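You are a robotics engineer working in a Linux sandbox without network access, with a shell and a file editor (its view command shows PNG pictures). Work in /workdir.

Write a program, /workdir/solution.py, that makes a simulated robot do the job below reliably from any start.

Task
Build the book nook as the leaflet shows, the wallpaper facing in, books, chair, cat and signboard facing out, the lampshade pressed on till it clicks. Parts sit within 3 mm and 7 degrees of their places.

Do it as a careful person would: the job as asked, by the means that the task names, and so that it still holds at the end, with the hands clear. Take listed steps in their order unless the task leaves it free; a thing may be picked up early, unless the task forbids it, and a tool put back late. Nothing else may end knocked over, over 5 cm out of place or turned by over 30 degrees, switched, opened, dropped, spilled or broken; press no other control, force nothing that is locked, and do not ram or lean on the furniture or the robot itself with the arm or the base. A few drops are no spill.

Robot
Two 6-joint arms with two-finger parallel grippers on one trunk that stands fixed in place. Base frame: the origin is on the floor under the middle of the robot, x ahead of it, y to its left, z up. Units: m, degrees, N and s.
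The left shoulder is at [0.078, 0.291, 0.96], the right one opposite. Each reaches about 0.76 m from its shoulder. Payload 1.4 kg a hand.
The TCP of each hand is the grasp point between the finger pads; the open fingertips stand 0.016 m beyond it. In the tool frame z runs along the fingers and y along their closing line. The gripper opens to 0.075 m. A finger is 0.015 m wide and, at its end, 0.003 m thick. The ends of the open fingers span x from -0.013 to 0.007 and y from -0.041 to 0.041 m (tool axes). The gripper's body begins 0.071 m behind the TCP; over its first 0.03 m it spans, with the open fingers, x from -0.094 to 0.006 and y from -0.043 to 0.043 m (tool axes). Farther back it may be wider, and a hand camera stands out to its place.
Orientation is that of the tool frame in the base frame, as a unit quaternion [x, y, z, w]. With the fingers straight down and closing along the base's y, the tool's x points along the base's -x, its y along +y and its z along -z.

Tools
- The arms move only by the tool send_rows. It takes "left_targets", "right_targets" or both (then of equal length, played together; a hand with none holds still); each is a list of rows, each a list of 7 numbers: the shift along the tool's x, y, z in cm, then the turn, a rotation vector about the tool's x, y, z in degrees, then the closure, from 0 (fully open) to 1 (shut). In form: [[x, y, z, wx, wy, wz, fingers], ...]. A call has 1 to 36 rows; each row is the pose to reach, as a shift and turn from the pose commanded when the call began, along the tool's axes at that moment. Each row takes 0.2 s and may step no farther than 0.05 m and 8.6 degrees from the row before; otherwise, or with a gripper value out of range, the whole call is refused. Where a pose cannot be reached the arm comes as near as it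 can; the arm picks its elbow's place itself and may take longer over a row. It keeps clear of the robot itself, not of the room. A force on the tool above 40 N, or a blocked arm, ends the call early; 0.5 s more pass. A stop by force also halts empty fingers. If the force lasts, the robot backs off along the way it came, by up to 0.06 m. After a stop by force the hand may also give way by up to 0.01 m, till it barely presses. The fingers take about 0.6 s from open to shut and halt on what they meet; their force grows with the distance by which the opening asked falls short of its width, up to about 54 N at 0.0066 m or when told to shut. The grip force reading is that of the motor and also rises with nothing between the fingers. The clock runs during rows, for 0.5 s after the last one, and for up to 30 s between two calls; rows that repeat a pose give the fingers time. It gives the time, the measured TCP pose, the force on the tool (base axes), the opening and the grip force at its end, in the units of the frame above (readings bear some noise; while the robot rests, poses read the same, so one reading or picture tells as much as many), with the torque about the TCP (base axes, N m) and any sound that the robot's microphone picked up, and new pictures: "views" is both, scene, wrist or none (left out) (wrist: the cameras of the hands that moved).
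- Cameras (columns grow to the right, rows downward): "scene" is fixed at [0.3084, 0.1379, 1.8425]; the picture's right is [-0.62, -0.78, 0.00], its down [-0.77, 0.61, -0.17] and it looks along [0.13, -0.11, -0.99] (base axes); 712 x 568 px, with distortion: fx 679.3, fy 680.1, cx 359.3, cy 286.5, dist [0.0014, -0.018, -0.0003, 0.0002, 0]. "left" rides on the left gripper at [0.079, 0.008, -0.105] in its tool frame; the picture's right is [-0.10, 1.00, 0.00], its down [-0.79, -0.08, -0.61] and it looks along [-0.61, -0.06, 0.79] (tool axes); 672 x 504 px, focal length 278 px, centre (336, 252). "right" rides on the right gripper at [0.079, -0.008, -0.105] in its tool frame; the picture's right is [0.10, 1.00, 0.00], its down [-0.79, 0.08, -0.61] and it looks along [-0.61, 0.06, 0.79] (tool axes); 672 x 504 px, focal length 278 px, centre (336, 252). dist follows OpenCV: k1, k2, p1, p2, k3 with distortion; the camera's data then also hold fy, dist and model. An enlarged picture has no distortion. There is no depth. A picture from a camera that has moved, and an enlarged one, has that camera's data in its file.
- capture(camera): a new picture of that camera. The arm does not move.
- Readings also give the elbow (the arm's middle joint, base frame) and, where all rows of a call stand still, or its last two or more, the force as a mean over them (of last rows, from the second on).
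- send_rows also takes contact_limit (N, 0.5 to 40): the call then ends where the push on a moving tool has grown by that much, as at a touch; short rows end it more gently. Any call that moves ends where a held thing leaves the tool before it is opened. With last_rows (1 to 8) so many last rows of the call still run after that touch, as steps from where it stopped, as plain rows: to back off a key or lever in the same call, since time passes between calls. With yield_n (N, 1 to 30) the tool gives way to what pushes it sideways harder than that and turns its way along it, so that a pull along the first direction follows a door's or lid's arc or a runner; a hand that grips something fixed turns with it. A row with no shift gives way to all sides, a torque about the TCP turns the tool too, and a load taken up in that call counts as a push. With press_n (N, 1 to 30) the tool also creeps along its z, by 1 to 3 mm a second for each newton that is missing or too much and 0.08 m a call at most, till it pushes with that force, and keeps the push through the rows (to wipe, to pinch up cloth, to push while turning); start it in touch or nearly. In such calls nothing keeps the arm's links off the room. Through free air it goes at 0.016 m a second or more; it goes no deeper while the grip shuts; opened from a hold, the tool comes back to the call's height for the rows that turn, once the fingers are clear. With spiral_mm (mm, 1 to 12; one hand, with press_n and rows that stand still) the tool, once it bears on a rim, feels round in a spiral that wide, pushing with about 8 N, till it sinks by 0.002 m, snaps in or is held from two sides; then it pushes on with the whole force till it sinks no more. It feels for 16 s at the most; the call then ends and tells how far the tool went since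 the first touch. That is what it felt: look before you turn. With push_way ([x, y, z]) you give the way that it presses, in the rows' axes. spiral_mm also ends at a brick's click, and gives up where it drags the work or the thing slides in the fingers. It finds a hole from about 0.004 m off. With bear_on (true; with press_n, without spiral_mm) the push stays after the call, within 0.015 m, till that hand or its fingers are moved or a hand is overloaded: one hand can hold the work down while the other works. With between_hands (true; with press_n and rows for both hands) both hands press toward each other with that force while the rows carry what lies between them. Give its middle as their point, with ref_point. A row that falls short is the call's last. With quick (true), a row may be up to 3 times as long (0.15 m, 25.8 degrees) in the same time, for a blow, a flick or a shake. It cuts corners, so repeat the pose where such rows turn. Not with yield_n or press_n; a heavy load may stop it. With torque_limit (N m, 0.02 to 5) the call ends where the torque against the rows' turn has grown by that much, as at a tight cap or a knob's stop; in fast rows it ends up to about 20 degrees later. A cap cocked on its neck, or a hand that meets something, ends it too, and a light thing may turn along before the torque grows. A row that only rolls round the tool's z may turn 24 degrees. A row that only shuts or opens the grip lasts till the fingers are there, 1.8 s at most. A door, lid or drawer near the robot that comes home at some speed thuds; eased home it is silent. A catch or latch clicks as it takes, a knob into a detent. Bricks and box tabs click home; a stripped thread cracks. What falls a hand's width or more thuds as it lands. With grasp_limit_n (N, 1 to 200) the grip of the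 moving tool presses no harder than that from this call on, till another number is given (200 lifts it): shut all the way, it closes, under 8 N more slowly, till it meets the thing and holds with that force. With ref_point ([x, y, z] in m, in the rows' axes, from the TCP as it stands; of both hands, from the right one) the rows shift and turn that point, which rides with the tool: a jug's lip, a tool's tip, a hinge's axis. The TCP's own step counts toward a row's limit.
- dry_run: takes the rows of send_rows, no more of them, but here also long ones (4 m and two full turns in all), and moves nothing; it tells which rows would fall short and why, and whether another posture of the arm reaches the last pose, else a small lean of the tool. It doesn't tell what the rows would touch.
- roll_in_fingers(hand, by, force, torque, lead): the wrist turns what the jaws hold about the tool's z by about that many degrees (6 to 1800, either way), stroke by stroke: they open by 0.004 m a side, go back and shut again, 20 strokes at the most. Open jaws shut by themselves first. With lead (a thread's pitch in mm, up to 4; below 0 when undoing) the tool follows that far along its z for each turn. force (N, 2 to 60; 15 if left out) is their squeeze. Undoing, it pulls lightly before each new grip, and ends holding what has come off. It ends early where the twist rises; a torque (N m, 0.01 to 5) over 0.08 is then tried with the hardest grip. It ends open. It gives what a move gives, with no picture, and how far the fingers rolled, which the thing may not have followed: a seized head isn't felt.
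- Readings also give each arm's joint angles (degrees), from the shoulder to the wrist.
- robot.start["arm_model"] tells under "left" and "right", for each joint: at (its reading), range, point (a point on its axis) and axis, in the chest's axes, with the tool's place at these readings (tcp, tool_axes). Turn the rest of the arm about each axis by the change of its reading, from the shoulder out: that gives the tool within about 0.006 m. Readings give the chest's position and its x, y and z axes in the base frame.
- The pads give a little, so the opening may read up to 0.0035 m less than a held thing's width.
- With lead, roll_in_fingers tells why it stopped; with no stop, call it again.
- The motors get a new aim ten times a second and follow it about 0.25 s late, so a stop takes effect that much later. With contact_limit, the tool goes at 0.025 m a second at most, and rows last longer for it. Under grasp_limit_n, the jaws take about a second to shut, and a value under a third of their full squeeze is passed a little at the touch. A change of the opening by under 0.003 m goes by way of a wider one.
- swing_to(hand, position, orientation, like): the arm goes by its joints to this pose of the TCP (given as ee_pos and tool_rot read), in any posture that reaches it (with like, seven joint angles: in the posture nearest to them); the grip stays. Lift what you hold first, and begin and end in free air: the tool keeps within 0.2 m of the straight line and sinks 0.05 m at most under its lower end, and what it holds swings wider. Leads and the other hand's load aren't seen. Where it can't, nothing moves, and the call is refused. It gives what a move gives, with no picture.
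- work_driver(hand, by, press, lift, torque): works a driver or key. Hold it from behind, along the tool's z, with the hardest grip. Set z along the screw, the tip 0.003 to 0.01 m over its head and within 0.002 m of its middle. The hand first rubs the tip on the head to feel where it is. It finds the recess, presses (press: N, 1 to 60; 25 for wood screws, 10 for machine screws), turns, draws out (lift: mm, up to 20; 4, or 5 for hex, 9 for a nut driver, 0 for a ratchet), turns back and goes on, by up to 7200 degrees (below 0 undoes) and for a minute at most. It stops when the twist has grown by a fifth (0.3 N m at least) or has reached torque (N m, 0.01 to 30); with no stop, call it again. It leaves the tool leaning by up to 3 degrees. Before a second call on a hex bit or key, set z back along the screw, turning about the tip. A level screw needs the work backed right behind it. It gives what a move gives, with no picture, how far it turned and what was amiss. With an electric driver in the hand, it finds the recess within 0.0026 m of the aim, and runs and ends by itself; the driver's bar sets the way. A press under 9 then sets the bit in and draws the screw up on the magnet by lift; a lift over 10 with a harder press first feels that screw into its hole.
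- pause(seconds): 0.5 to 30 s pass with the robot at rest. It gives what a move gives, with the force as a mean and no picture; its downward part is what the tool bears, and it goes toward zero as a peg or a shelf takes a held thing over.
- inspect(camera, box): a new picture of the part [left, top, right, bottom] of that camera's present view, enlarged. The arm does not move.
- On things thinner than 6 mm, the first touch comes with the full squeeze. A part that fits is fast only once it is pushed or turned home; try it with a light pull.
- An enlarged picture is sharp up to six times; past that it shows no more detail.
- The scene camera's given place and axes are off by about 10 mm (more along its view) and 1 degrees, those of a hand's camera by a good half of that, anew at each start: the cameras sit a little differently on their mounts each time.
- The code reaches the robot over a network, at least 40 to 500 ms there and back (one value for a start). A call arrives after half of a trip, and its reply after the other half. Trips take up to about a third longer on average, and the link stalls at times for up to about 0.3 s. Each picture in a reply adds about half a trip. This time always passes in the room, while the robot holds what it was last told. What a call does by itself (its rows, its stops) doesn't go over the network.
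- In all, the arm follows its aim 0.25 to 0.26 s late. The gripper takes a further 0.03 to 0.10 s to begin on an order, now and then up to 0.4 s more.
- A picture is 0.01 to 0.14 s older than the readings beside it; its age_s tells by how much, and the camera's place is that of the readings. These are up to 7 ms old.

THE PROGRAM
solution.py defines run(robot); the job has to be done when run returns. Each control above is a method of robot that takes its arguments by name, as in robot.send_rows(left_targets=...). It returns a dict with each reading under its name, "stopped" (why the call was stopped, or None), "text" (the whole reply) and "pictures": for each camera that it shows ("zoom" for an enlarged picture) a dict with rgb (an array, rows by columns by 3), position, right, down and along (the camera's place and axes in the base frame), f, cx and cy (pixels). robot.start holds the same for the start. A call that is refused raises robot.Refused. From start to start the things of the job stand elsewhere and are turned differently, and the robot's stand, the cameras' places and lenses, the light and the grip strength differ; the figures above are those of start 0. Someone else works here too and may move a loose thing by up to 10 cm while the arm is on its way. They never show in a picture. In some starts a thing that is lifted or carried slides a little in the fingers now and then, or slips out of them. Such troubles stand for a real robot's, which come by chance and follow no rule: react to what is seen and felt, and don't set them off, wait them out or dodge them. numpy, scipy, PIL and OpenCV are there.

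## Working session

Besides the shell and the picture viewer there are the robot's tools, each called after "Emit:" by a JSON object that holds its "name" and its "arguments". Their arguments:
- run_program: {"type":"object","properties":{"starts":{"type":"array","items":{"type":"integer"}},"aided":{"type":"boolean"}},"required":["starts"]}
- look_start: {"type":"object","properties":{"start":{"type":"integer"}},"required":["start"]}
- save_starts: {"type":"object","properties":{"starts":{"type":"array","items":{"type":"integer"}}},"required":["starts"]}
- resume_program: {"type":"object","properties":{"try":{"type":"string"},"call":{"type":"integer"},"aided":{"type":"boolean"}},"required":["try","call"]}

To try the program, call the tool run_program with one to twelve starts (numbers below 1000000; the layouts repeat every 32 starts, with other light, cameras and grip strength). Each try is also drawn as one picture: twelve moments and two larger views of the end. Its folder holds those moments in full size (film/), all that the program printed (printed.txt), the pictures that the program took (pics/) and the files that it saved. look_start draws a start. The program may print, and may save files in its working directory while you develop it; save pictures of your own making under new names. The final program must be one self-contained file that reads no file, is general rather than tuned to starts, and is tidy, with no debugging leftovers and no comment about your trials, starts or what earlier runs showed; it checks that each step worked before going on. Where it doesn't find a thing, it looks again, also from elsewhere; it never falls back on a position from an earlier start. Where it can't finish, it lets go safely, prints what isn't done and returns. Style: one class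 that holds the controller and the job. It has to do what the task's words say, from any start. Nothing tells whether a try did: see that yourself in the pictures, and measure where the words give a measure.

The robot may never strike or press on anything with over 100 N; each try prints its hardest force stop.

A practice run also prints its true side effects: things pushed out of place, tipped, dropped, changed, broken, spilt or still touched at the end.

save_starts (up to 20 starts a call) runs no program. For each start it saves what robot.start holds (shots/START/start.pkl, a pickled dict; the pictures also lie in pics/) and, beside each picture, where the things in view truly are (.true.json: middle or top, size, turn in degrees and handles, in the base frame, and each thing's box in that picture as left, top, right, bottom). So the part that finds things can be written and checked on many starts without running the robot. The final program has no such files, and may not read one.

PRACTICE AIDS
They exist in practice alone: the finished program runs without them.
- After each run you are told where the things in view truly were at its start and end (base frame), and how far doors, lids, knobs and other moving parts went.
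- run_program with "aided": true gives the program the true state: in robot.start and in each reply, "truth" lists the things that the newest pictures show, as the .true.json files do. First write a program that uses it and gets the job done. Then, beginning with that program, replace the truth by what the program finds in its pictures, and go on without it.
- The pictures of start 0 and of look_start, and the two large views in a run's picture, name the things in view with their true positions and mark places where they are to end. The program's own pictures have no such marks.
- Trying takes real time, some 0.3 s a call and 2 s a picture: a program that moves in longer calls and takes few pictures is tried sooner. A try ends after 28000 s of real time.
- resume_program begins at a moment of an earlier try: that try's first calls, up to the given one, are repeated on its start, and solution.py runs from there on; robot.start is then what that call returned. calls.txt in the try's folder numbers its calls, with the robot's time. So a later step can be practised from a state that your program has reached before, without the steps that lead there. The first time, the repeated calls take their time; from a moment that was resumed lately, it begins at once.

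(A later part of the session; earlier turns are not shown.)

View /workdir/tmp/m0.png

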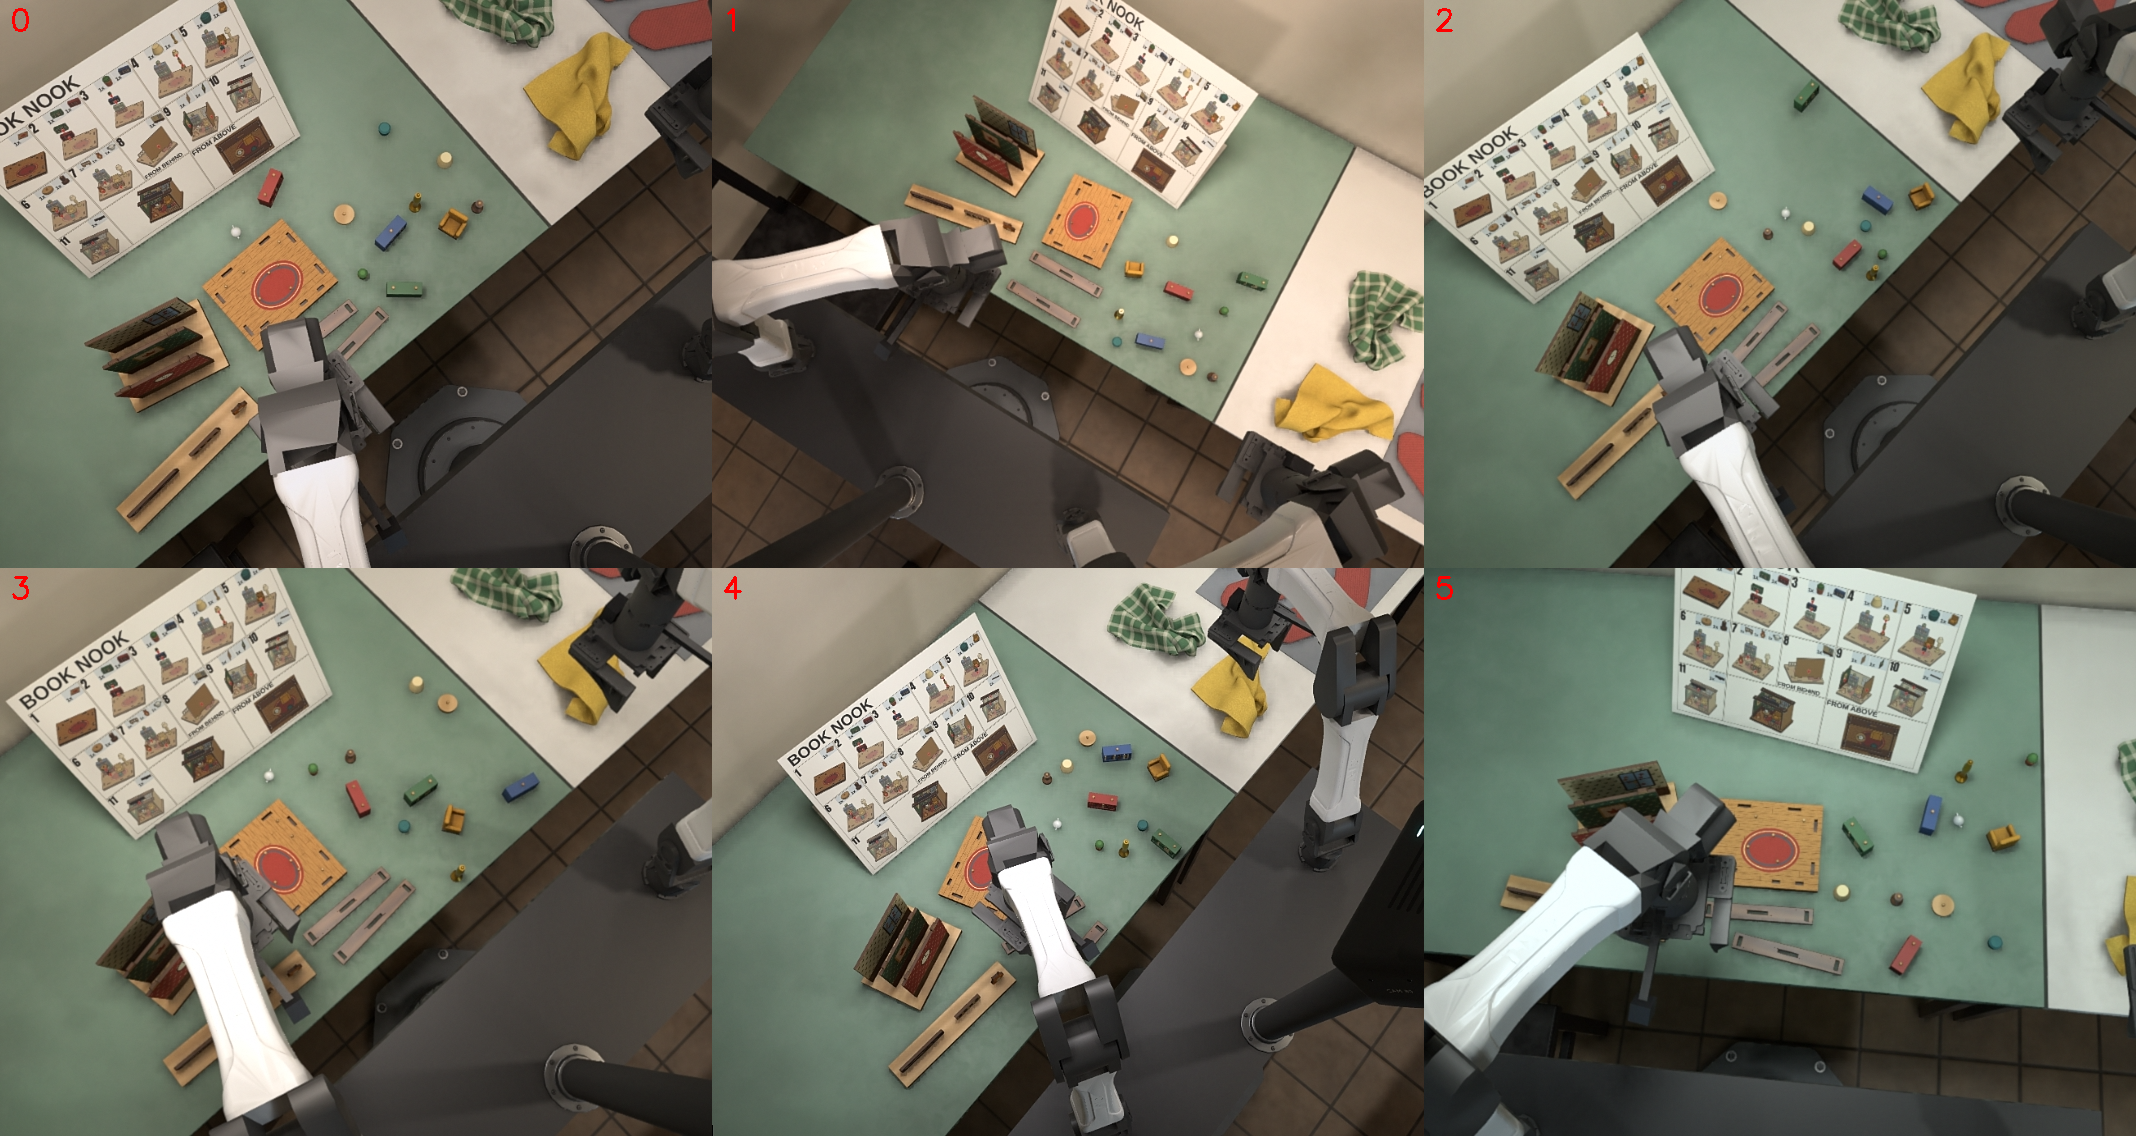

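View /workdir/tmp/m1.png

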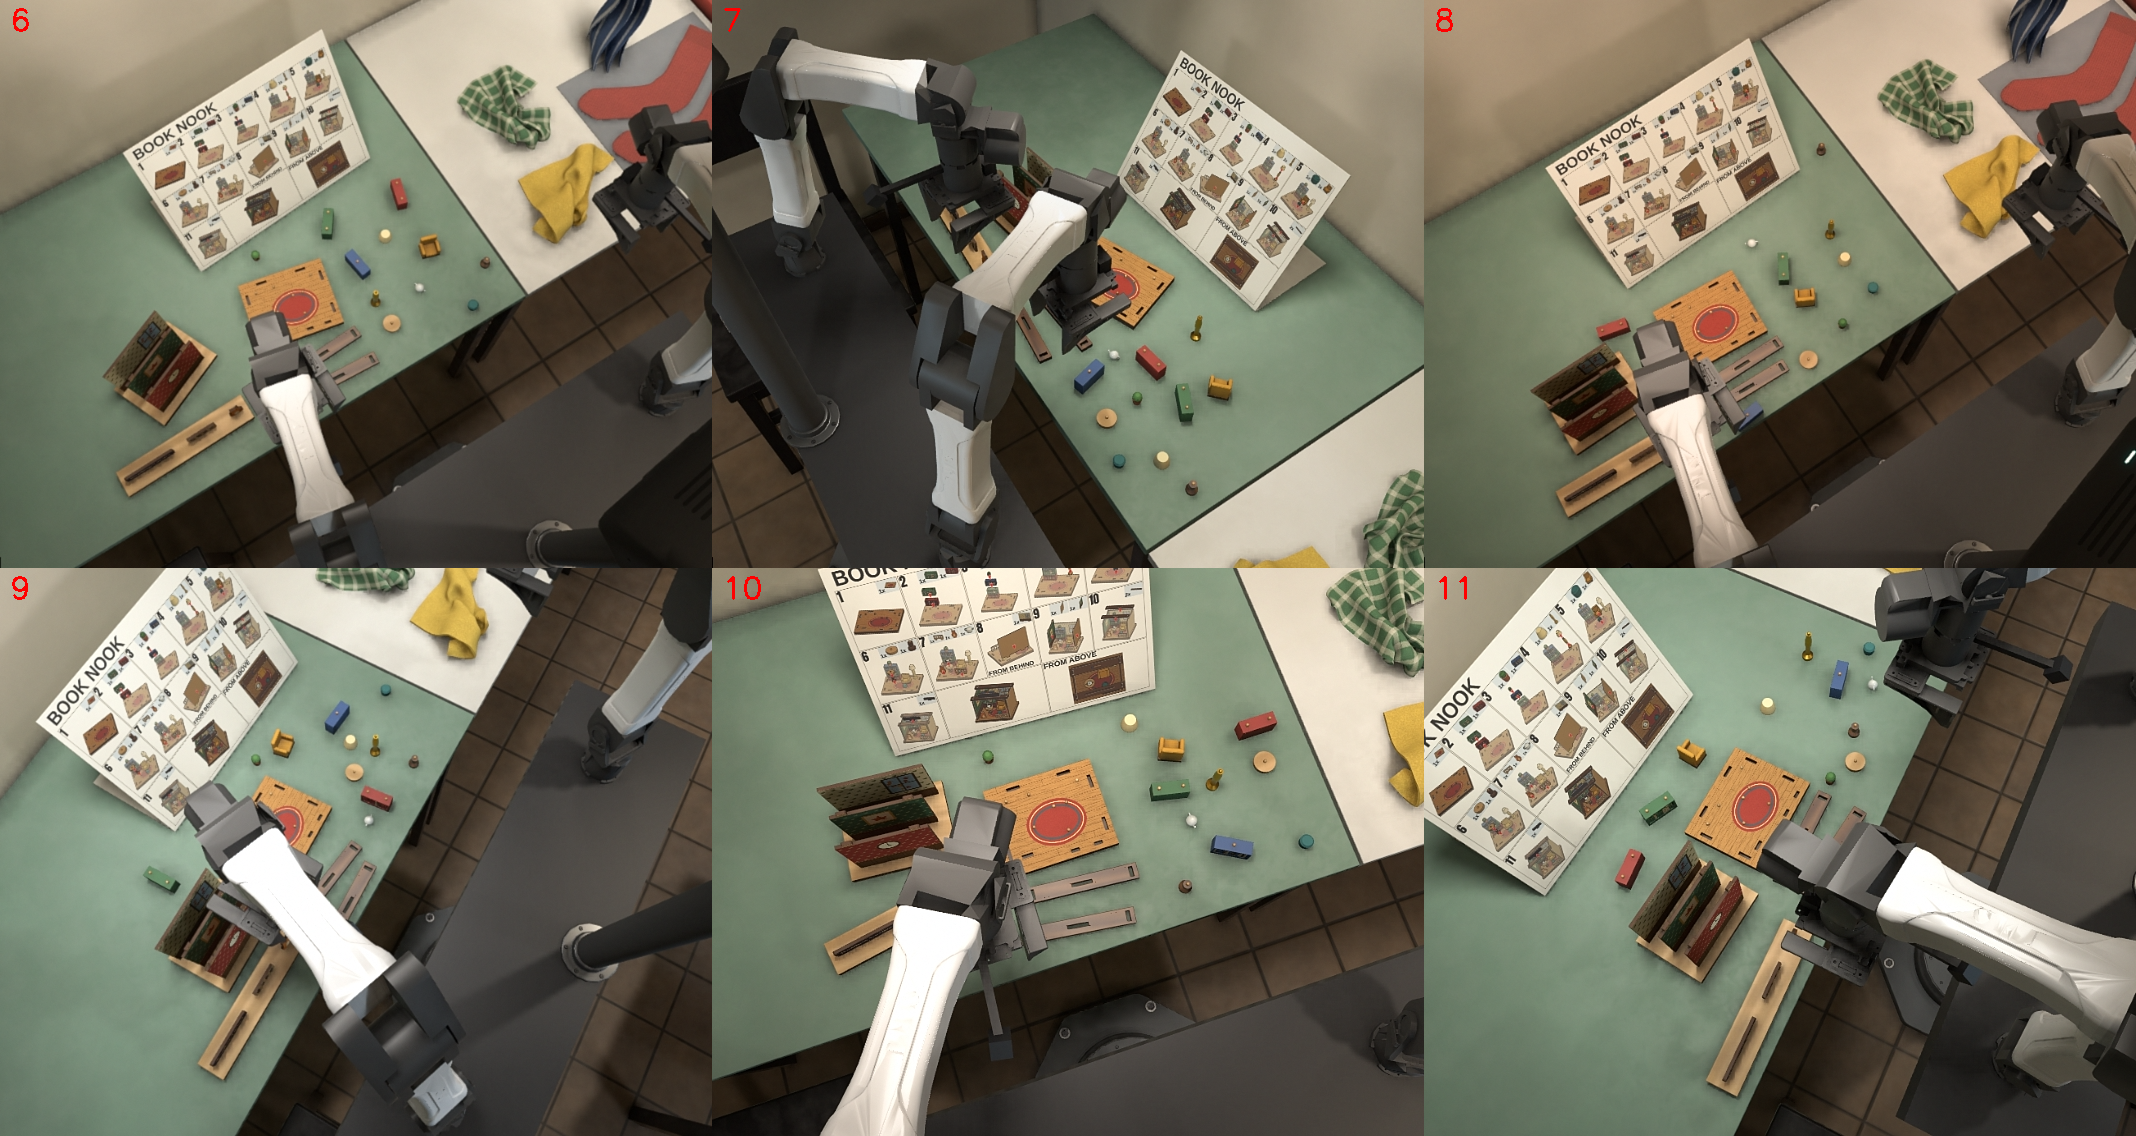

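```bash
cd /workdir; cat > tmp/t.py <<'E'
import json
for s in range(12):
    T={}
    for c in ['scene','left','right']:
        for t in json.load(open(f'shots/{s}/pics/000_{c}.true.json'))['things']:
            T[(t['name'],tuple(t['centre']))]=t
    print(s,'; '.join(f"{k[0][6:]} {k[1][0]:.2f},{k[1][1]:.2f},{t['yaw']:.0f}" for k,t in T.items()), [t['foot_top_z'] for k,t in T.items() if 'floor' in k[0]])
E
python3 tmp/t.py; python3 -c "
import cv2,numpy as np
R='runs/003_start1/'
n=['floor','beams','rack','rack2','p1','p2']
i=[cv2.imread(R+a+'.png') for a in n]
cv2.imwrite('tmp/a.png',np.vstack([np.hstack(i[:3]),np.hstack(i[3:])]))"
```

```text
0 floor 0.56,0.11,-87; bookshelf 0.69,0.01,-61; bookshelf 0.42,-0.05,50; bookshelf 0.50,-0.09,-81; armchair 0.45,-0.18,-162; pot plant 0.48,-0.01,-46; lamp stand 0.52,-0.15,97; footstool 0.65,-0.20,1; table leg 0.45,-0.23,36; table disc 0.58,-0.05,-41; teapot 0.67,0.10,168; window wall 0.62,0.30,-102; picture wall 0.57,0.31,-102; clock wall 0.53,0.32,-102; signboard 0.42,0.45,-84; railing 0.43,0.34,-84 [[0.74, 0.759]]
1 floor 0.59,-0.02,-175; bookshelf 0.55,-0.27,98; bookshelf 0.64,-0.39,-79; bookshelf 0.42,-0.27,107; armchair 0.54,-0.16,114; pot plant 0.56,-0.37,11; lamp stand 0.44,-0.18,-131; footstool 0.39,-0.21,-74; table leg 0.43,-0.41,-176; table disc 0.42,-0.36,-32; teapot 0.49,-0.35,-160; window wall 0.66,0.22,-92; picture wall 0.62,0.22,-92; clock wall 0.57,0.22,-92; signboard 0.45,0.29,-80; railing 0.47,0.18,-80 [[0.74, 0.759]]
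2 floor 0.55,0.09,-90; bookshelf 0.43,-0.13,89; bookshelf 0.71,-0.31,-84; bookshelf 0.46,-0.25,7; armchair 0.41,-0.31,158; pot plant 0.39,-0.18,-89; lamp stand 0.37,-0.13,154; footstool 0.45,-0.20,56; table leg 0.57,-0.06,15; table disc 0.68,-0.04,-155; teapot 0.57,-0.11,130; window wall 0.66,0.32,-71; picture wall 0.62,0.30,-71; clock wall 0.58,0.29,-71; signboard 0.49,0.45,-92; railing 0.49,0.34,-92 [[0.74, 0.759]]
3 floor 0.48,0.10,-179; bookshelf 0.47,-0.07,-17; bookshelf 0.42,-0.15,-95; bookshelf 0.31,-0.28,78; armchair 0.34,-0.16,-56; pot plant 0.57,-0.05,-138; lamp stand 0.27,-0.10,2; footstool 0.39,-0.09,-132; table leg 0.54,-0.11,-16; table disc 0.51,-0.30,-46; teapot 0.61,0.02,125; window wall 0.52,0.32,-78; picture wall 0.48,0.31,-78; clock wall 0.44,0.31,-78; signboard 0.33,0.37,-91; railing 0.33,0.27,-91 [[0.74, 0.759]]
4 floor 0.51,0.07,109; bookshelf 0.43,-0.17,-148; bookshelf 0.29,-0.18,178; bookshelf 0.48,-0.26,-134; armchair 0.40,-0.29,157; pot plant 0.38,-0.09,161; lamp stand 0.34,-0.12,-132; footstool 0.35,-0.18,-49; table leg 0.55,-0.14,-72; table disc 0.55,-0.26,58; teapot 0.47,-0.07,120; window wall 0.54,0.30,-74; picture wall 0.50,0.29,-74; clock wall 0.46,0.28,-74; signboard 0.37,0.40,-94; railing 0.36,0.29,-94 [[0.74, 0.759]]
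5 floor 0.51,0.03,-89; bookshelf 0.35,-0.19,151; bookshelf 0.53,-0.11,-142; bookshelf 0.58,-0.23,-11; armchair 0.55,-0.34,113; pot plant 0.69,-0.39,-141; lamp stand 0.65,-0.27,-98; footstool 0.39,-0.33,-47; table leg 0.44,-0.18,-138; table disc 0.44,-0.25,-177; teapot 0.58,-0.27,-162; window wall 0.56,0.26,-73; picture wall 0.52,0.25,-73; clock wall 0.48,0.23,-73; signboard 0.39,0.36,-97; railing 0.38,0.26,-97 [[0.74, 0.759]]
6 floor 0.57,0.15,-101; bookshelf 0.66,-0.15,-16; bookshelf 0.68,0.00,145; bookshelf 0.57,-0.00,8; armchair 0.53,-0.14,-106; pot plant 0.69,0.16,43; lamp stand 0.49,0.01,-150; footstool 0.38,-0.15,35; table leg 0.45,-0.22,-63; table disc 0.43,0.00,84; teapot 0.47,-0.08,-158; window wall 0.61,0.43,-65; picture wall 0.57,0.42,-65; clock wall 0.54,0.40,-65; signboard 0.43,0.52,-88; railing 0.43,0.41,-88 [[0.74, 0.759]]
7 floor 0.55,0.04,-69; bookshelf 0.49,-0.15,96; bookshelf 0.49,-0.24,62; bookshelf 0.39,-0.11,-165; armchair 0.56,-0.25,133; pot plant 0.43,-0.19,86; lamp stand 0.60,-0.14,-171; footstool 0.34,-0.27,-14; table leg 0.41,-0.37,162; table disc 0.37,-0.19,73; teapot 0.45,-0.10,111; window wall 0.54,0.25,-83; picture wall 0.49,0.25,-83; clock wall 0.45,0.24,-83; signboard 0.36,0.37,-94; railing 0.36,0.27,-94 [[0.74, 0.759]]
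8 floor 0.56,0.12,-93; bookshelf 0.64,0.28,77; bookshelf 0.57,-0.05,-31; bookshelf 0.36,0.16,96; armchair 0.50,-0.06,61; pot plant 0.41,-0.09,156; lamp stand 0.58,-0.17,-15; footstool 0.44,-0.17,154; table leg 0.74,-0.26,85; table disc 0.39,0.01,-66; teapot 0.65,-0.03,69; window wall 0.58,0.37,-88; picture wall 0.54,0.37,-88; clock wall 0.50,0.37,-88; signboard 0.41,0.45,-92; railing 0.41,0.34,-92 [[0.74, 0.759]]
9 floor 0.51,0.04,-87; bookshelf 0.38,-0.10,-174; bookshelf 0.64,0.22,-179; bookshelf 0.53,-0.21,86; armchair 0.59,-0.11,-79; pot plant 0.61,-0.06,136; lamp stand 0.43,-0.19,58; footstool 0.47,-0.31,-138; table leg 0.35,-0.20,-30; table disc 0.44,-0.13,13; teapot 0.37,-0.06,94; window wall 0.53,0.25,-89; picture wall 0.49,0.25,-89; clock wall 0.45,0.25,-89; signboard 0.38,0.39,-90; railing 0.38,0.28,-90 [[0.74, 0.759]]
10 floor 0.51,0.01,-90; bookshelf 0.55,-0.33,90; bookshelf 0.49,-0.17,78; bookshelf 0.38,-0.23,-120; armchair 0.56,-0.19,67; pot plant 0.63,0.08,73; lamp stand 0.48,-0.24,-55; footstool 0.36,-0.34,73; table leg 0.35,-0.14,-92; table disc 0.49,-0.33,-77; teapot 0.44,-0.19,-178; window wall 0.60,0.23,-94; picture wall 0.56,0.24,-94; clock wall 0.52,0.24,-94; signboard 0.42,0.32,-80; railing 0.44,0.22,-80 [[0.74, 0.759]]
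11 floor 0.55,0.11,-91; bookshelf 0.67,0.28,95; bookshelf 0.68,0.18,-116; bookshelf 0.52,-0.17,102; armchair 0.68,0.07,-6; pot plant 0.46,0.00,-7; lamp stand 0.59,-0.20,28; footstool 0.50,-0.26,-55; table leg 0.46,-0.10,-116; table disc 0.43,-0.04,89; teapot 0.46,-0.19,-57; window wall 0.58,0.30,-95; picture wall 0.54,0.30,-95; clock wall 0.50,0.31,-95; signboard 0.39,0.45,-89; railing 0.39,0.34,-89 [[0.74, 0.759]]
```

View /workdir/tmp/a.png

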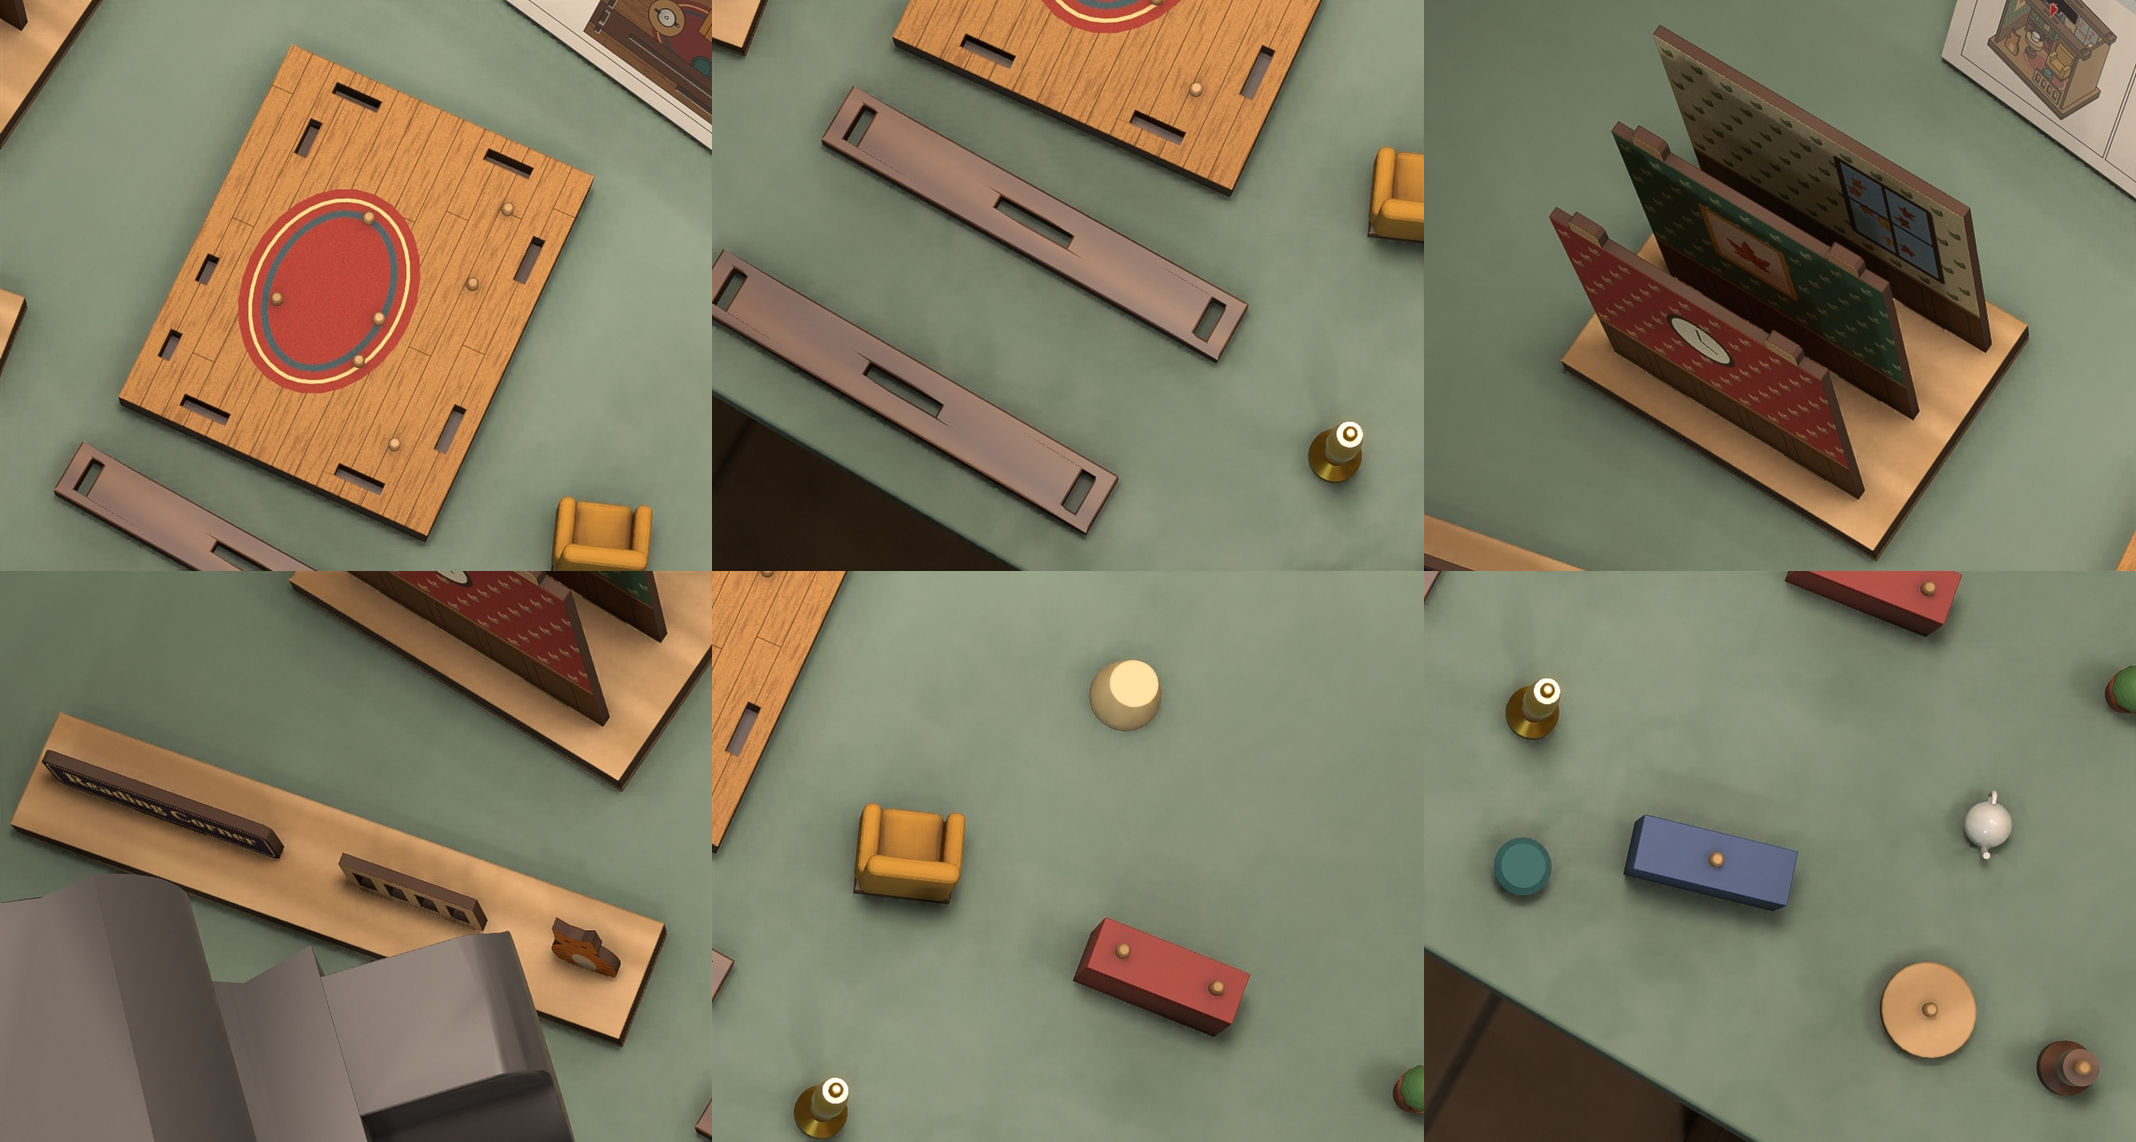

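```bash
cd /workdir; cat > solution.py <<'E'
import numpy as np, cv2, time
from scipy.spatial.transform import Rotation as Rot
def run(robot):
    r=robot.start
    def show(tag,r,full=False):
        print(tag, r['text'] if full else (r['clock'], r['left_ee_pos'], np.round(Rot.from_quat(r['left_tool_rot']).as_rotvec(degrees=True),2), r['left_force'], r['stopped']))
    r=robot.send_rows(left_targets=[[0,0,0,0,0,0,0]]); show('still',r,True); print(list(r.keys()))
    r=robot.send_rows(left_targets=[[-1*i,1.5*i,0.8*i,0,0,0,0] for i in range(1,11)]); show('move',r,True)
    r=robot.pause(seconds=1); show('pause',r)
    for ax in range(3):
        for d in [1]*6+[-1]*8+[1]*2:
            row=[0]*7; row[ax]=0.1*d
            r=robot.send_rows(left_targets=[row]); show(f'ax{ax} {d}',r)
    d=robot.dry_run(left_targets=[[-25,0,0,0,0,0,0]]); print(d)
    d=robot.dry_run(left_targets=[[-5,0,0,0,0,0,0]]); print(d)
    # right arm: turn and look
    for k,(rows) in enumerate([[[-1*i,3*i,0,0,-6*i,0,0] for i in range(1,11)]]):
        r=robot.send_rows(right_targets=rows,views='both'); show('r',r,True)
    r=robot.capture(camera='left'); print(r['text'], list(r.keys()))
    r=robot.send_rows(right_targets=[[0,0,0,0,0,0,1]]*3,views='both'); show('r',r,True)
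E
```

```text
(no output)
```

Emit:
{"name": "run_program", "arguments": {"starts": [0]}}

```text
start 0: the program ran to its end; ended at 50 s after 56 calls; force stops 0; side effects: none; picture: runs/004_start0/film.png
truly, at the start (base frame, m): model floor middle [0.563, 0.114, 0.75], turned -87.0 degrees; model bookshelf middle [0.689, 0.014, 0.757], turned -61.0 degrees; model bookshelf middle [0.419, -0.047, 0.757], turned 50.0 degrees; model bookshelf middle [0.504, -0.09, 0.757], turned -81.0 degrees; model armchair middle [0.451, -0.179, 0.761], turned -162.0 degrees; model pot plant middle [0.481, -0.012, 0.752], turned -46.0 degrees; model lamp stand middle [0.516, -0.154, 0.773], turned 97.0 degrees; model footstool middle [0.652, -0.2, 0.747], turned 1.0 degrees; model table leg middle [0.45, -0.233, 0.754], turned 36.0 degrees; model table disc middle [0.579, -0.053, 0.747], turned -41.0 degrees; model teapot middle [0.668, 0.104, 0.748], turned 168.0 degrees; model window wall middle [0.616, 0.302, 0.809], turned -102.0 degrees; model picture wall middle [0.575, 0.311, 0.813], turned -102.0 degrees; model clock wall middle [0.534, 0.319, 0.813], turned -102.0 degrees; model signboard middle [0.417, 0.447, 0.762], turned -84.0 degrees; model railing middle [0.428, 0.342, 0.762], turned -84.0 degrees
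truly, at the end (base frame, m): model floor middle [0.563, 0.114, 0.75], turned -87.0 degrees; model bookshelf middle [0.689, 0.014, 0.757], turned -61.0 degrees; model bookshelf middle [0.419, -0.047, 0.757], turned 50.0 degrees; model bookshelf middle [0.504, -0.09, 0.757], turned -81.0 degrees; model armchair middle [0.451, -0.179, 0.761], turned -162.0 degrees; model pot plant middle [0.481, -0.012, 0.752], turned -46.0 degrees; model lamp stand middle [0.516, -0.154, 0.773], turned 97.0 degrees; model footstool middle [0.652, -0.2, 0.747], turned 1.0 degrees; model table leg middle [0.45, -0.233, 0.754], turned 36.0 degrees; model table disc middle [0.579, -0.053, 0.747], turned -41.0 degrees; model teapot middle [0.668, 0.104, 0.748], turned 168.0 degrees; model window wall middle [0.616, 0.302, 0.809], turned -102.0 degrees; model picture wall middle [0.575, 0.311, 0.813], turned -102.0 degrees; model clock wall middle [0.534, 0.319, 0.813], turned -102.0 degrees; model signboard middle [0.417, 0.447, 0.762], turned -84.0 degrees; model railing middle [0.428, 0.342, 0.762], turned -84.0 degrees
, array([ -0.18, 179.77,  -0.18]), [-2.7, -0.5, -1.1], None)
ax2 -1 (43.0, [0.3877, 0.3181, 0.942], array([  0.  , 180.  ,  -0.18]), [-2.0, 0.6, -0.9], None)
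ax2 1 (43.8, [0.3879, 0.3182, 0.942], array([  0.  , 180.  ,  -0.18]), [-1.9, 0.2, -1.5], None)
ax2 1 (44.7, [0.388, 0.3181, 0.942], array([  0.  , 179.89,  -0.18]), [-1.3, 0.7, 0.3], None)
{'stopped': None, 'text': 'left hand would fall short: row 1 (row 1: joint 4 at its end (1 is at the shoulder); short by 0.153 m and 0.0 degrees; no clear posture reaches the last pose from here)', 'left hand would fall short': 'row 1 (row 1: joint 4 at its end (1 is at the shoulder); short by 0.153 m and 0.0 degrees; no clear posture reaches the last pose from here)', 'pictures': {}}
{'stopped': None, 'text': 'every row is in reach', 'every row is in reach': '', 'pictures': {}}
r clock: 47.5
left_ee_pos: [0.388, 0.3181, 0.942]
left_tool_rot: [0.0, 1.0, -0.001, 0.001]
left_force: [-0.3, 0.7, -1.3]
left_wrist_torque: [0.06, 0.01, 0.06]
left_finger_gap: 0.0752
left_gripper_force: 0.0
left_joint angles: [-2.8, 22.5, 0.0, 86.2, 71.3, 89.9, -2.8]
left_elbow: [0.1831, 0.3067, 1.205]
right_ee_pos: [0.3845, -0.1389, 0.9915]
right_tool_rot: [-0.001, 0.866, -0.003, 0.5]
right_force: [1.0, -1.8, 3.1]
right_wrist_torque: [-0.06, 0.11, 0.04]
right_finger_gap: 0.0746
right_gripper_force: 0.0
right_joint angles: [38.6, -14.3, 0.0, 131.6, 9.2, 122.8, 21.5]
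right_elbow: [0.026, -0.327, 1.2151]
right joints allow a turn about the tool's z of: [100.0, -140.0]
chest position: [-0.0, -0.0, 0.96]
chest axes: [[1.0, 0.0, 0.0], [0.0, 1.0, 0.0], [0.0, 0.0, 1.0]]
taken ['stopped', 'text', 'taken', 'pictures']
r clock: 49.5
left_ee_pos: [0.3881, 0.318, 0.942]
left_tool_rot: [0.0, 1.0, -0.001, 0.001]
left_force: [-0.6, -0.5, -0.4]
left_mean force: [-0.85, 0.1, -0.44]
left_wrist_torque: [0.03, -0.01, -0.04]
left_finger_gap: 0.0752
left_gripper_force: 0.0
left_joint angles: [-2.8, 22.5, 0.0, 86.2, 71.2, 89.9, -2.8]
left_elbow: [0.1831, 0.3067, 1.205]
right_ee_pos: [0.3847, -0.1373, 0.99]
right_tool_rot: [0.0, 0.866, -0.004, 0.501]
right_force: [1.0, 0.4, 1.0]
right_mean force: [0.41, -0.78, 1.27]
right_wrist_torque: [-0.01, 0.01, 0.0]
right_finger_gap: 0.0
right_gripper_force: 38.5
right_joint angles: [39.0, -13.9, 0.0, 131.7, 8.8, 123.3, 21.8]
right_elbow: [0.0257, -0.3274, 1.2177]
right joints allow a turn about the tool's z of: [100.0, -140.0]
chest position: [-0.0, -0.0, 0.96]
chest axes: [[1.0, 0.0, 0.0], [0.0, 1.0, 0.0], [0.0, 0.0, 1.0]]
```

```bash
cd /workdir; cat $(ls -d runs/* | tail -1)/printed.txt; ls $(ls -d runs/* | tail -1)/pics
```

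```text
still clock: 0.8
left_ee_pos: [0.2892, 0.1674, 1.0231]
left_tool_rot: [-0.001, 1.0, -0.005, 0.002]
left_force: [-0.6, -1.0, -0.9]
left_mean force: [0.15, 0.18, 0.0]
left_wrist_torque: [-0.03, 0.01, -0.01]
left_finger_gap: 0.0752
left_gripper_force: 0.1
left_joint angles: [25.6, 7.2, 0.0, 87.1, 85.3, 89.5, 25.7]
left_elbow: [0.1103, 0.2787, 1.2206]
right_ee_pos: [0.283, -0.4351, 0.9897]
right_tool_rot: [0.001, 1.0, -0.006, 0.001]
right_force: [-0.2, 0.6, -0.4]
right_mean force: [0.23, -0.01, 0.08]
right_wrist_torque: [-0.02, -0.01, -0.03]
right_finger_gap: 0.0746
right_gripper_force: 0.1
right_joint angles: [-26.5, 5.5, 0.0, 96.5, 77.5, 90.6, -26.5]
right_elbow: [0.0989, -0.3199, 1.226]
left joints allow a turn about the tool's z of: [150.0, -90.0]
chest position: [-0.0, -0.0, 0.96]
chest axes: [[1.0, 0.0, 0.0], [0.0, 1.0, 0.0], [0.0, 0.0, 1.0]]
['stopped', 'text', 'clock', 'left_ee_pos', 'left_tool_rot', 'left_force', 'left_mean force', 'left_wrist_torque', 'left_finger_gap', 'left_gripper_force', 'left_joint angles', 'left_elbow', 'right_ee_pos', 'right_tool_rot', 'right_force', 'right_mean force', 'right_wrist_torque', 'right_finger_gap', 'right_gripper_force', 'right_joint angles', 'right_elbow', "left joints allow a turn about the tool's z of", 'chest position', 'chest axes', 'pictures']
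move clock: 3.4
left_ee_pos: [0.3835, 0.3153, 0.9427]
left_tool_rot: [0.0, 1.0, 0.0, -0.003]
left_force: [-4.8, -1.3, -1.0]
left_wrist_torque: [0.06, 0.05, 0.05]
left_finger_gap: 0.0752
left_gripper_force: 0.1
left_joint angles: [-2.4, 21.8, 0.0, 87.0, 71.5, 90.0, -2.4]
left_elbow: [0.1772, 0.3057, 1.2027]
right_ee_pos: [0.283, -0.4351, 0.9897]
right_tool_rot: [0.001, 1.0, -0.006, 0.001]
right_force: [0.0, -0.4, -0.1]
right_wrist_torque: [-0.01, -0.01, 0.01]
right_finger_gap: 0.0746
right_gripper_force: 0.0
right_joint angles: [-26.5, 5.5, 0.0, 96.5, 77.5, 90.6, -26.5]
right_elbow: [0.0989, -0.3199, 1.226]
left joints allow a turn about the tool's z of: [120.0, -120.0]
chest position: [-0.0, -0.0, 0.96]
chest axes: [[1.0, 0.0, 0.0], [0.0, 1.0, 0.0], [0.0, 0.0, 1.0]]
pause (5.0, [0.3835, 0.3154, 0.9428], array([   0.18, -179.66,   -0.  ]), [-4.6, -0.5, -1.0], None)
ax0 1 (5.9, [0.3836, 0.3154, 0.9428], array([   0.18, -179.66,   -0.  ]), [-4.8, -1.2, -1.2], None)
ax0 1 (6.8, [0.3837, 0.3155, 0.9429], array([   0.18, -179.77,   -0.  ]), [-1.8, -0.5, -0.3], None)
ax0 1 (7.6, [0.3839, 0.3164, 0.9432], array([   0.18, -179.77,   -0.  ]), [3.1, -0.8, 1.1], None)
ax0 1 (8.4, [0.3839, 0.3164, 0.9431], array([   0.18, -179.77,   -0.  ]), [1.4, -1.3, 0.3], None)
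ax0 1 (9.2, [0.384, 0.3164, 0.9427], array([   0.18, -179.89,   -0.  ]), [4.2, -0.9, 1.7], None)
ax0 1 (10.1, [0.3827, 0.3163, 0.941], array([   0.18, -179.66,   -0.  ]), [4.4, -0.8, 1.3], None)
ax0 -1 (10.9, [0.3826, 0.3164, 0.9409], array([   0.18, -179.54,   -0.  ]), [1.7, -1.1, -0.3], None)
ax0 -1 (11.7, [0.3826, 0.3163, 0.9409], array([   0.18, -179.54,   -0.  ]), [1.1, -0.7, -0.8], None)
ax0 -1 (12.5, [0.3825, 0.3163, 0.9408], array([  -0.  , -179.54,    0.18]), [-4.7, 0.1, -1.8], None)
ax0 -1 (13.3, [0.3841, 0.3163, 0.9421], array([  -0.  , -179.89,   -0.  ]), [-4.9, -1.1, -1.4], None)
ax0 -1 (14.2, [0.3855, 0.3168, 0.9432], array([  0.  , 179.77,   0.  ]), [-7.6, -0.6, -2.5], None)
ax0 -1 (15.0, [0.3857, 0.3168, 0.9432], array([  0.  , 179.77,   0.  ]), [-5.1, -0.7, -1.0], None)
ax0 -1 (15.9, [0.3878, 0.3165, 0.9431], array([  0.  , 179.66,   0.  ]), [-4.6, -0.6, -2.1], None)
ax0 -1 (16.7, [0.3893, 0.317, 0.9426], array([  0.  , 179.54,   0.  ]), [-3.3, 1.2, -1.7], None)
ax0 1 (17.5, [0.3895, 0.3169, 0.9427], array([  0.  , 179.54,   0.  ]), [-2.3, 0.0, 1.0], None)
ax0 1 (18.3, [0.3895, 0.3171, 0.9427], array([  0.  , 179.54,   0.  ]), [-1.5, -0.3, -0.2], None)
ax1 1 (19.1, [0.3895, 0.3172, 0.9428], array([  0.  , 179.54,   0.  ]), [-0.2, -1.1, 0.6], None)
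ax1 1 (20.0, [0.3894, 0.3186, 0.9427], array([  0.  , 179.54,   0.  ]), [-0.6, -0.7, 0.0], None)
ax1 1 (20.8, [0.3894, 0.3187, 0.9427], array([  0.  , 179.54,   0.  ]), [-1.5, -0.1, -0.2], None)
ax1 1 (21.6, [0.3893, 0.3198, 0.9427], array([  0.  , 179.54,   0.  ]), [-1.1, -0.5, -0.3], None)
ax1 1 (22.5, [0.3894, 0.321, 0.9428], array([  0.  , 179.54,   0.  ]), [-1.6, -1.6, -0.6], None)
ax1 1 (23.3, [0.3894, 0.3214, 0.9428], array([  0.  , 179.54,   0.  ]), [0.4, -1.2, 0.0], None)
ax1 -1 (24.1, [0.3894, 0.3213, 0.9428], array([  0.  , 179.54,   0.  ]), [-0.8, -0.2, 0.7], None)
ax1 -1 (24.9, [0.3894, 0.3211, 0.9428], array([  0.  , 179.54,   0.  ]), [-1.9, 0.3, -0.3], None)
ax1 -1 (25.7, [0.3893, 0.3212, 0.9428], array([  0.  , 179.54,   0.  ]), [-2.5, 0.0, -0.4], None)
ax1 -1 (26.6, [0.3893, 0.3198, 0.9428], array([  0.36, 179.66,   0.  ]), [-0.6, 0.4, 0.0], None)
ax1 -1 (27.4, [0.3892, 0.3196, 0.9428], array([  0.18, 179.66,   0.  ]), [-1.5, 0.0, 0.0], None)
ax1 -1 (28.2, [0.3893, 0.3193, 0.9426], array([  0.18, 179.66,   0.  ]), [-0.5, 1.1, -0.8], None)
ax1 -1 (29.0, [0.3892, 0.3187, 0.9428], array([  0.  , 179.66,   0.  ]), [-3.6, 0.4, -1.8], None)
ax1 -1 (29.8, [0.3893, 0.3179, 0.9427], array([  0.  , 179.54,   0.  ]), [-2.2, 0.5, -1.7], None)
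ax1 1 (30.6, [0.3894, 0.318, 0.9426], array([  0.  , 179.54,   0.  ]), [-2.3, 1.7, 0.3], None)
ax1 1 (31.5, [0.3893, 0.3181, 0.9427], array([  0.  , 179.54,   0.  ]), [-0.8, -0.2, -0.3], None)
ax2 1 (32.3, [0.3894, 0.3184, 0.9426], array([  0.  , 179.54,   0.  ]), [-0.5, 0.3, 0.2], None)
ax2 1 (33.1, [0.3895, 0.3183, 0.9425], array([  0.  , 179.54,   0.  ]), [0.5, -0.1, 0.7], None)
ax2 1 (33.9, [0.3893, 0.3185, 0.9422], array([  0.  , 179.54,  -0.18]), [1.4, 0.5, 2.2], None)
ax2 1 (34.8, [0.389, 0.3182, 0.9411], array([  0.  , 179.77,  -0.18]), [1.9, 0.3, 3.1], None)
ax2 1 (35.6, [0.3887, 0.3181, 0.9399], array([  0.  , 179.77,  -0.18]), [2.6, 0.7, 0.7], None)
ax2 1 (36.4, [0.3886, 0.3182, 0.9399], array([  0.  , 179.77,  -0.18]), [1.9, 0.6, 1.4], None)
ax2 -1 (37.2, [0.3886, 0.3182, 0.9398], array([  0.  , 179.77,  -0.18]), [1.2, 0.1, 0.9], None)
ax2 -1 (38.1, [0.3885, 0.3181, 0.9398], array([  0.  , 179.77,  -0.18]), [1.8, -0.8, 1.7], None)
ax2 -1 (38.9, [0.3883, 0.3178, 0.9399], array([  0.  , 179.77,  -0.18]), [2.0, 0.8, -0.5], None)
ax2 -1 (39.7, [0.3882, 0.318, 0.9399], array([  0.  , 179.77,  -0.18]), [-3.5, 0.0, -1.1], None)
ax2 -1 (40.5, [0.3882, 0.318, 0.9401], array([  0.  , 179.89,  -0.18]), [-4.9, 0.2, -2.2], None)
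ax2 -1 (41.4, [0.3882, 0.3181, 0.9406], array([  0.  , 179.89,  -0.18]), [-3.9, -0.1, -2.7], None)
ax2 -1 (42.2, [0.3885, 0.3185, 0.9413], array([ -0.18, 179.77,  -0.18]), [-2.7, -0.5, -1.1], None)
ax2 -1 (43.0, [0.3877, 0.3181, 0.942], array([  0.  , 180.  ,  -0.18]), [-2.0, 0.6, -0.9], None)
ax2 1 (43.8, [0.3879, 0.3182, 0.942], array([  0.  , 180.  ,  -0.18]), [-1.9, 0.2, -1.5], None)
ax2 1 (44.7, [0.388, 0.3181, 0.942], array([  0.  , 179.89,  -0.18]), [-1.3, 0.7, 0.3], None)
{'stopped': None, 'text': 'left hand would fall short: row 1 (row 1: joint 4 at its end (1 is at the shoulder); short by 0.153 m and 0.0 degrees; no clear posture reaches the last pose from here)', 'left hand would fall short': 'row 1 (row 1: joint 4 at its end (1 is at the shoulder); short by 0.153 m and 0.0 degrees; no clear posture reaches the last pose from here)', 'pictures': {}}
{'stopped': None, 'text': 'every row is in reach', 'every row is in reach': '', 'pictures': {}}
r clock: 47.5
left_ee_pos: [0.388, 0.3181, 0.942]
left_tool_rot: [0.0, 1.0, -0.001, 0.001]
left_force: [-0.3, 0.7, -1.3]
left_wrist_torque: [0.06, 0.01, 0.06]
left_finger_gap: 0.0752
left_gripper_force: 0.0
left_joint angles: [-2.8, 22.5, 0.0, 86.2, 71.3, 89.9, -2.8]
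left_elbow: [0.1831, 0.3067, 1.205]
right_ee_pos: [0.3845, -0.1389, 0.9915]
right_tool_rot: [-0.001, 0.866, -0.003, 0.5]
right_force: [1.0, -1.8, 3.1]
right_wrist_torque: [-0.06, 0.11, 0.04]
right_finger_gap: 0.0746
right_gripper_force: 0.0
right_joint angles: [38.6, -14.3, 0.0, 131.6, 9.2, 122.8, 21.5]
right_elbow: [0.026, -0.327, 1.2151]
right joints allow a turn about the tool's z of: [100.0, -140.0]
chest position: [-0.0, -0.0, 0.96]
chest axes: [[1.0, 0.0, 0.0], [0.0, 1.0, 0.0], [0.0, 0.0, 1.0]]
taken ['stopped', 'text', 'taken', 'pictures']
r clock: 49.5
left_ee_pos: [0.3881, 0.318, 0.942]
left_tool_rot: [0.0, 1.0, -0.001, 0.001]
left_force: [-0.6, -0.5, -0.4]
left_mean force: [-0.85, 0.1, -0.44]
left_wrist_torque: [0.03, -0.01, -0.04]
left_finger_gap: 0.0752
left_gripper_force: 0.0
left_joint angles: [-2.8, 22.5, 0.0, 86.2, 71.2, 89.9, -2.8]
left_elbow: [0.1831, 0.3067, 1.205]
right_ee_pos: [0.3847, -0.1373, 0.99]
right_tool_rot: [0.0, 0.866, -0.004, 0.501]
right_force: [1.0, 0.4, 1.0]
right_mean force: [0.41, -0.78, 1.27]
right_wrist_torque: [-0.01, 0.01, 0.0]
right_finger_gap: 0.0
right_gripper_force: 38.5
right_joint angles: [39.0, -13.9, 0.0, 131.7, 8.8, 123.3, 21.8]
right_elbow: [0.0257, -0.3274, 1.2177]
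right joints allow a turn about the tool's z of: [100.0, -140.0]
chest position: [-0.0, -0.0, 0.96]
chest axes: [[1.0, 0.0, 0.0], [0.0, 1.0, 0.0], [0.0, 0.0, 1.0]]
000_left.json
000_left.png
000_right.json
000_right.png
000_scene.json
000_scene.png
062_right.json
062_right.png
062_scene.json
062_scene.png
063_left.json
063_left.png
064_right.json
064_right.png
064_scene.json
064_scene.png
```

```bash
cd /workdir; cat > tmp/mont.py <<'E'
import sys, cv2, numpy as np
def mont(files, out, cols=3, scale=1.0, label=True):
    ims=[]
    for f in files:
        im=cv2.imread(f) if isinstance(f,str) else f
        if scale!=1: im=cv2.resize(im,None,fx=scale,fy=scale,interpolation=cv2.INTER_AREA)
        im=im.copy()
        if label and isinstance(f,str): cv2.putText(im,f.split('/')[-1][:-4],(5,16),0,0.5,(0,255,255),1)
        ims.append(im)
    h=max(i.shape[0] for i in ims); w=max(i.shape[1] for i in ims)
    cols=min(cols,len(ims)); rows=-(-len(ims)//cols)
    o=np.zeros((rows*h,cols*w,3),np.uint8)
    for k,i in enumerate(ims): o[k//cols*h:k//cols*h+i.shape[0],k%cols*w:k%cols*w+i.shape[1]]=i
    cv2.imwrite(out,o)
if __name__=='__main__':
    mont(sys.argv[3:],'/workdir/tmp/a.png',int(sys.argv[1]),float(sys.argv[2]))
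E
P=runs/004_start0/pics; python3 tmp/mont.py 2 1 $P/062_scene.png $P/063_left.png $P/062_right.png $P/064_right.png
```

```text
(no output)
```

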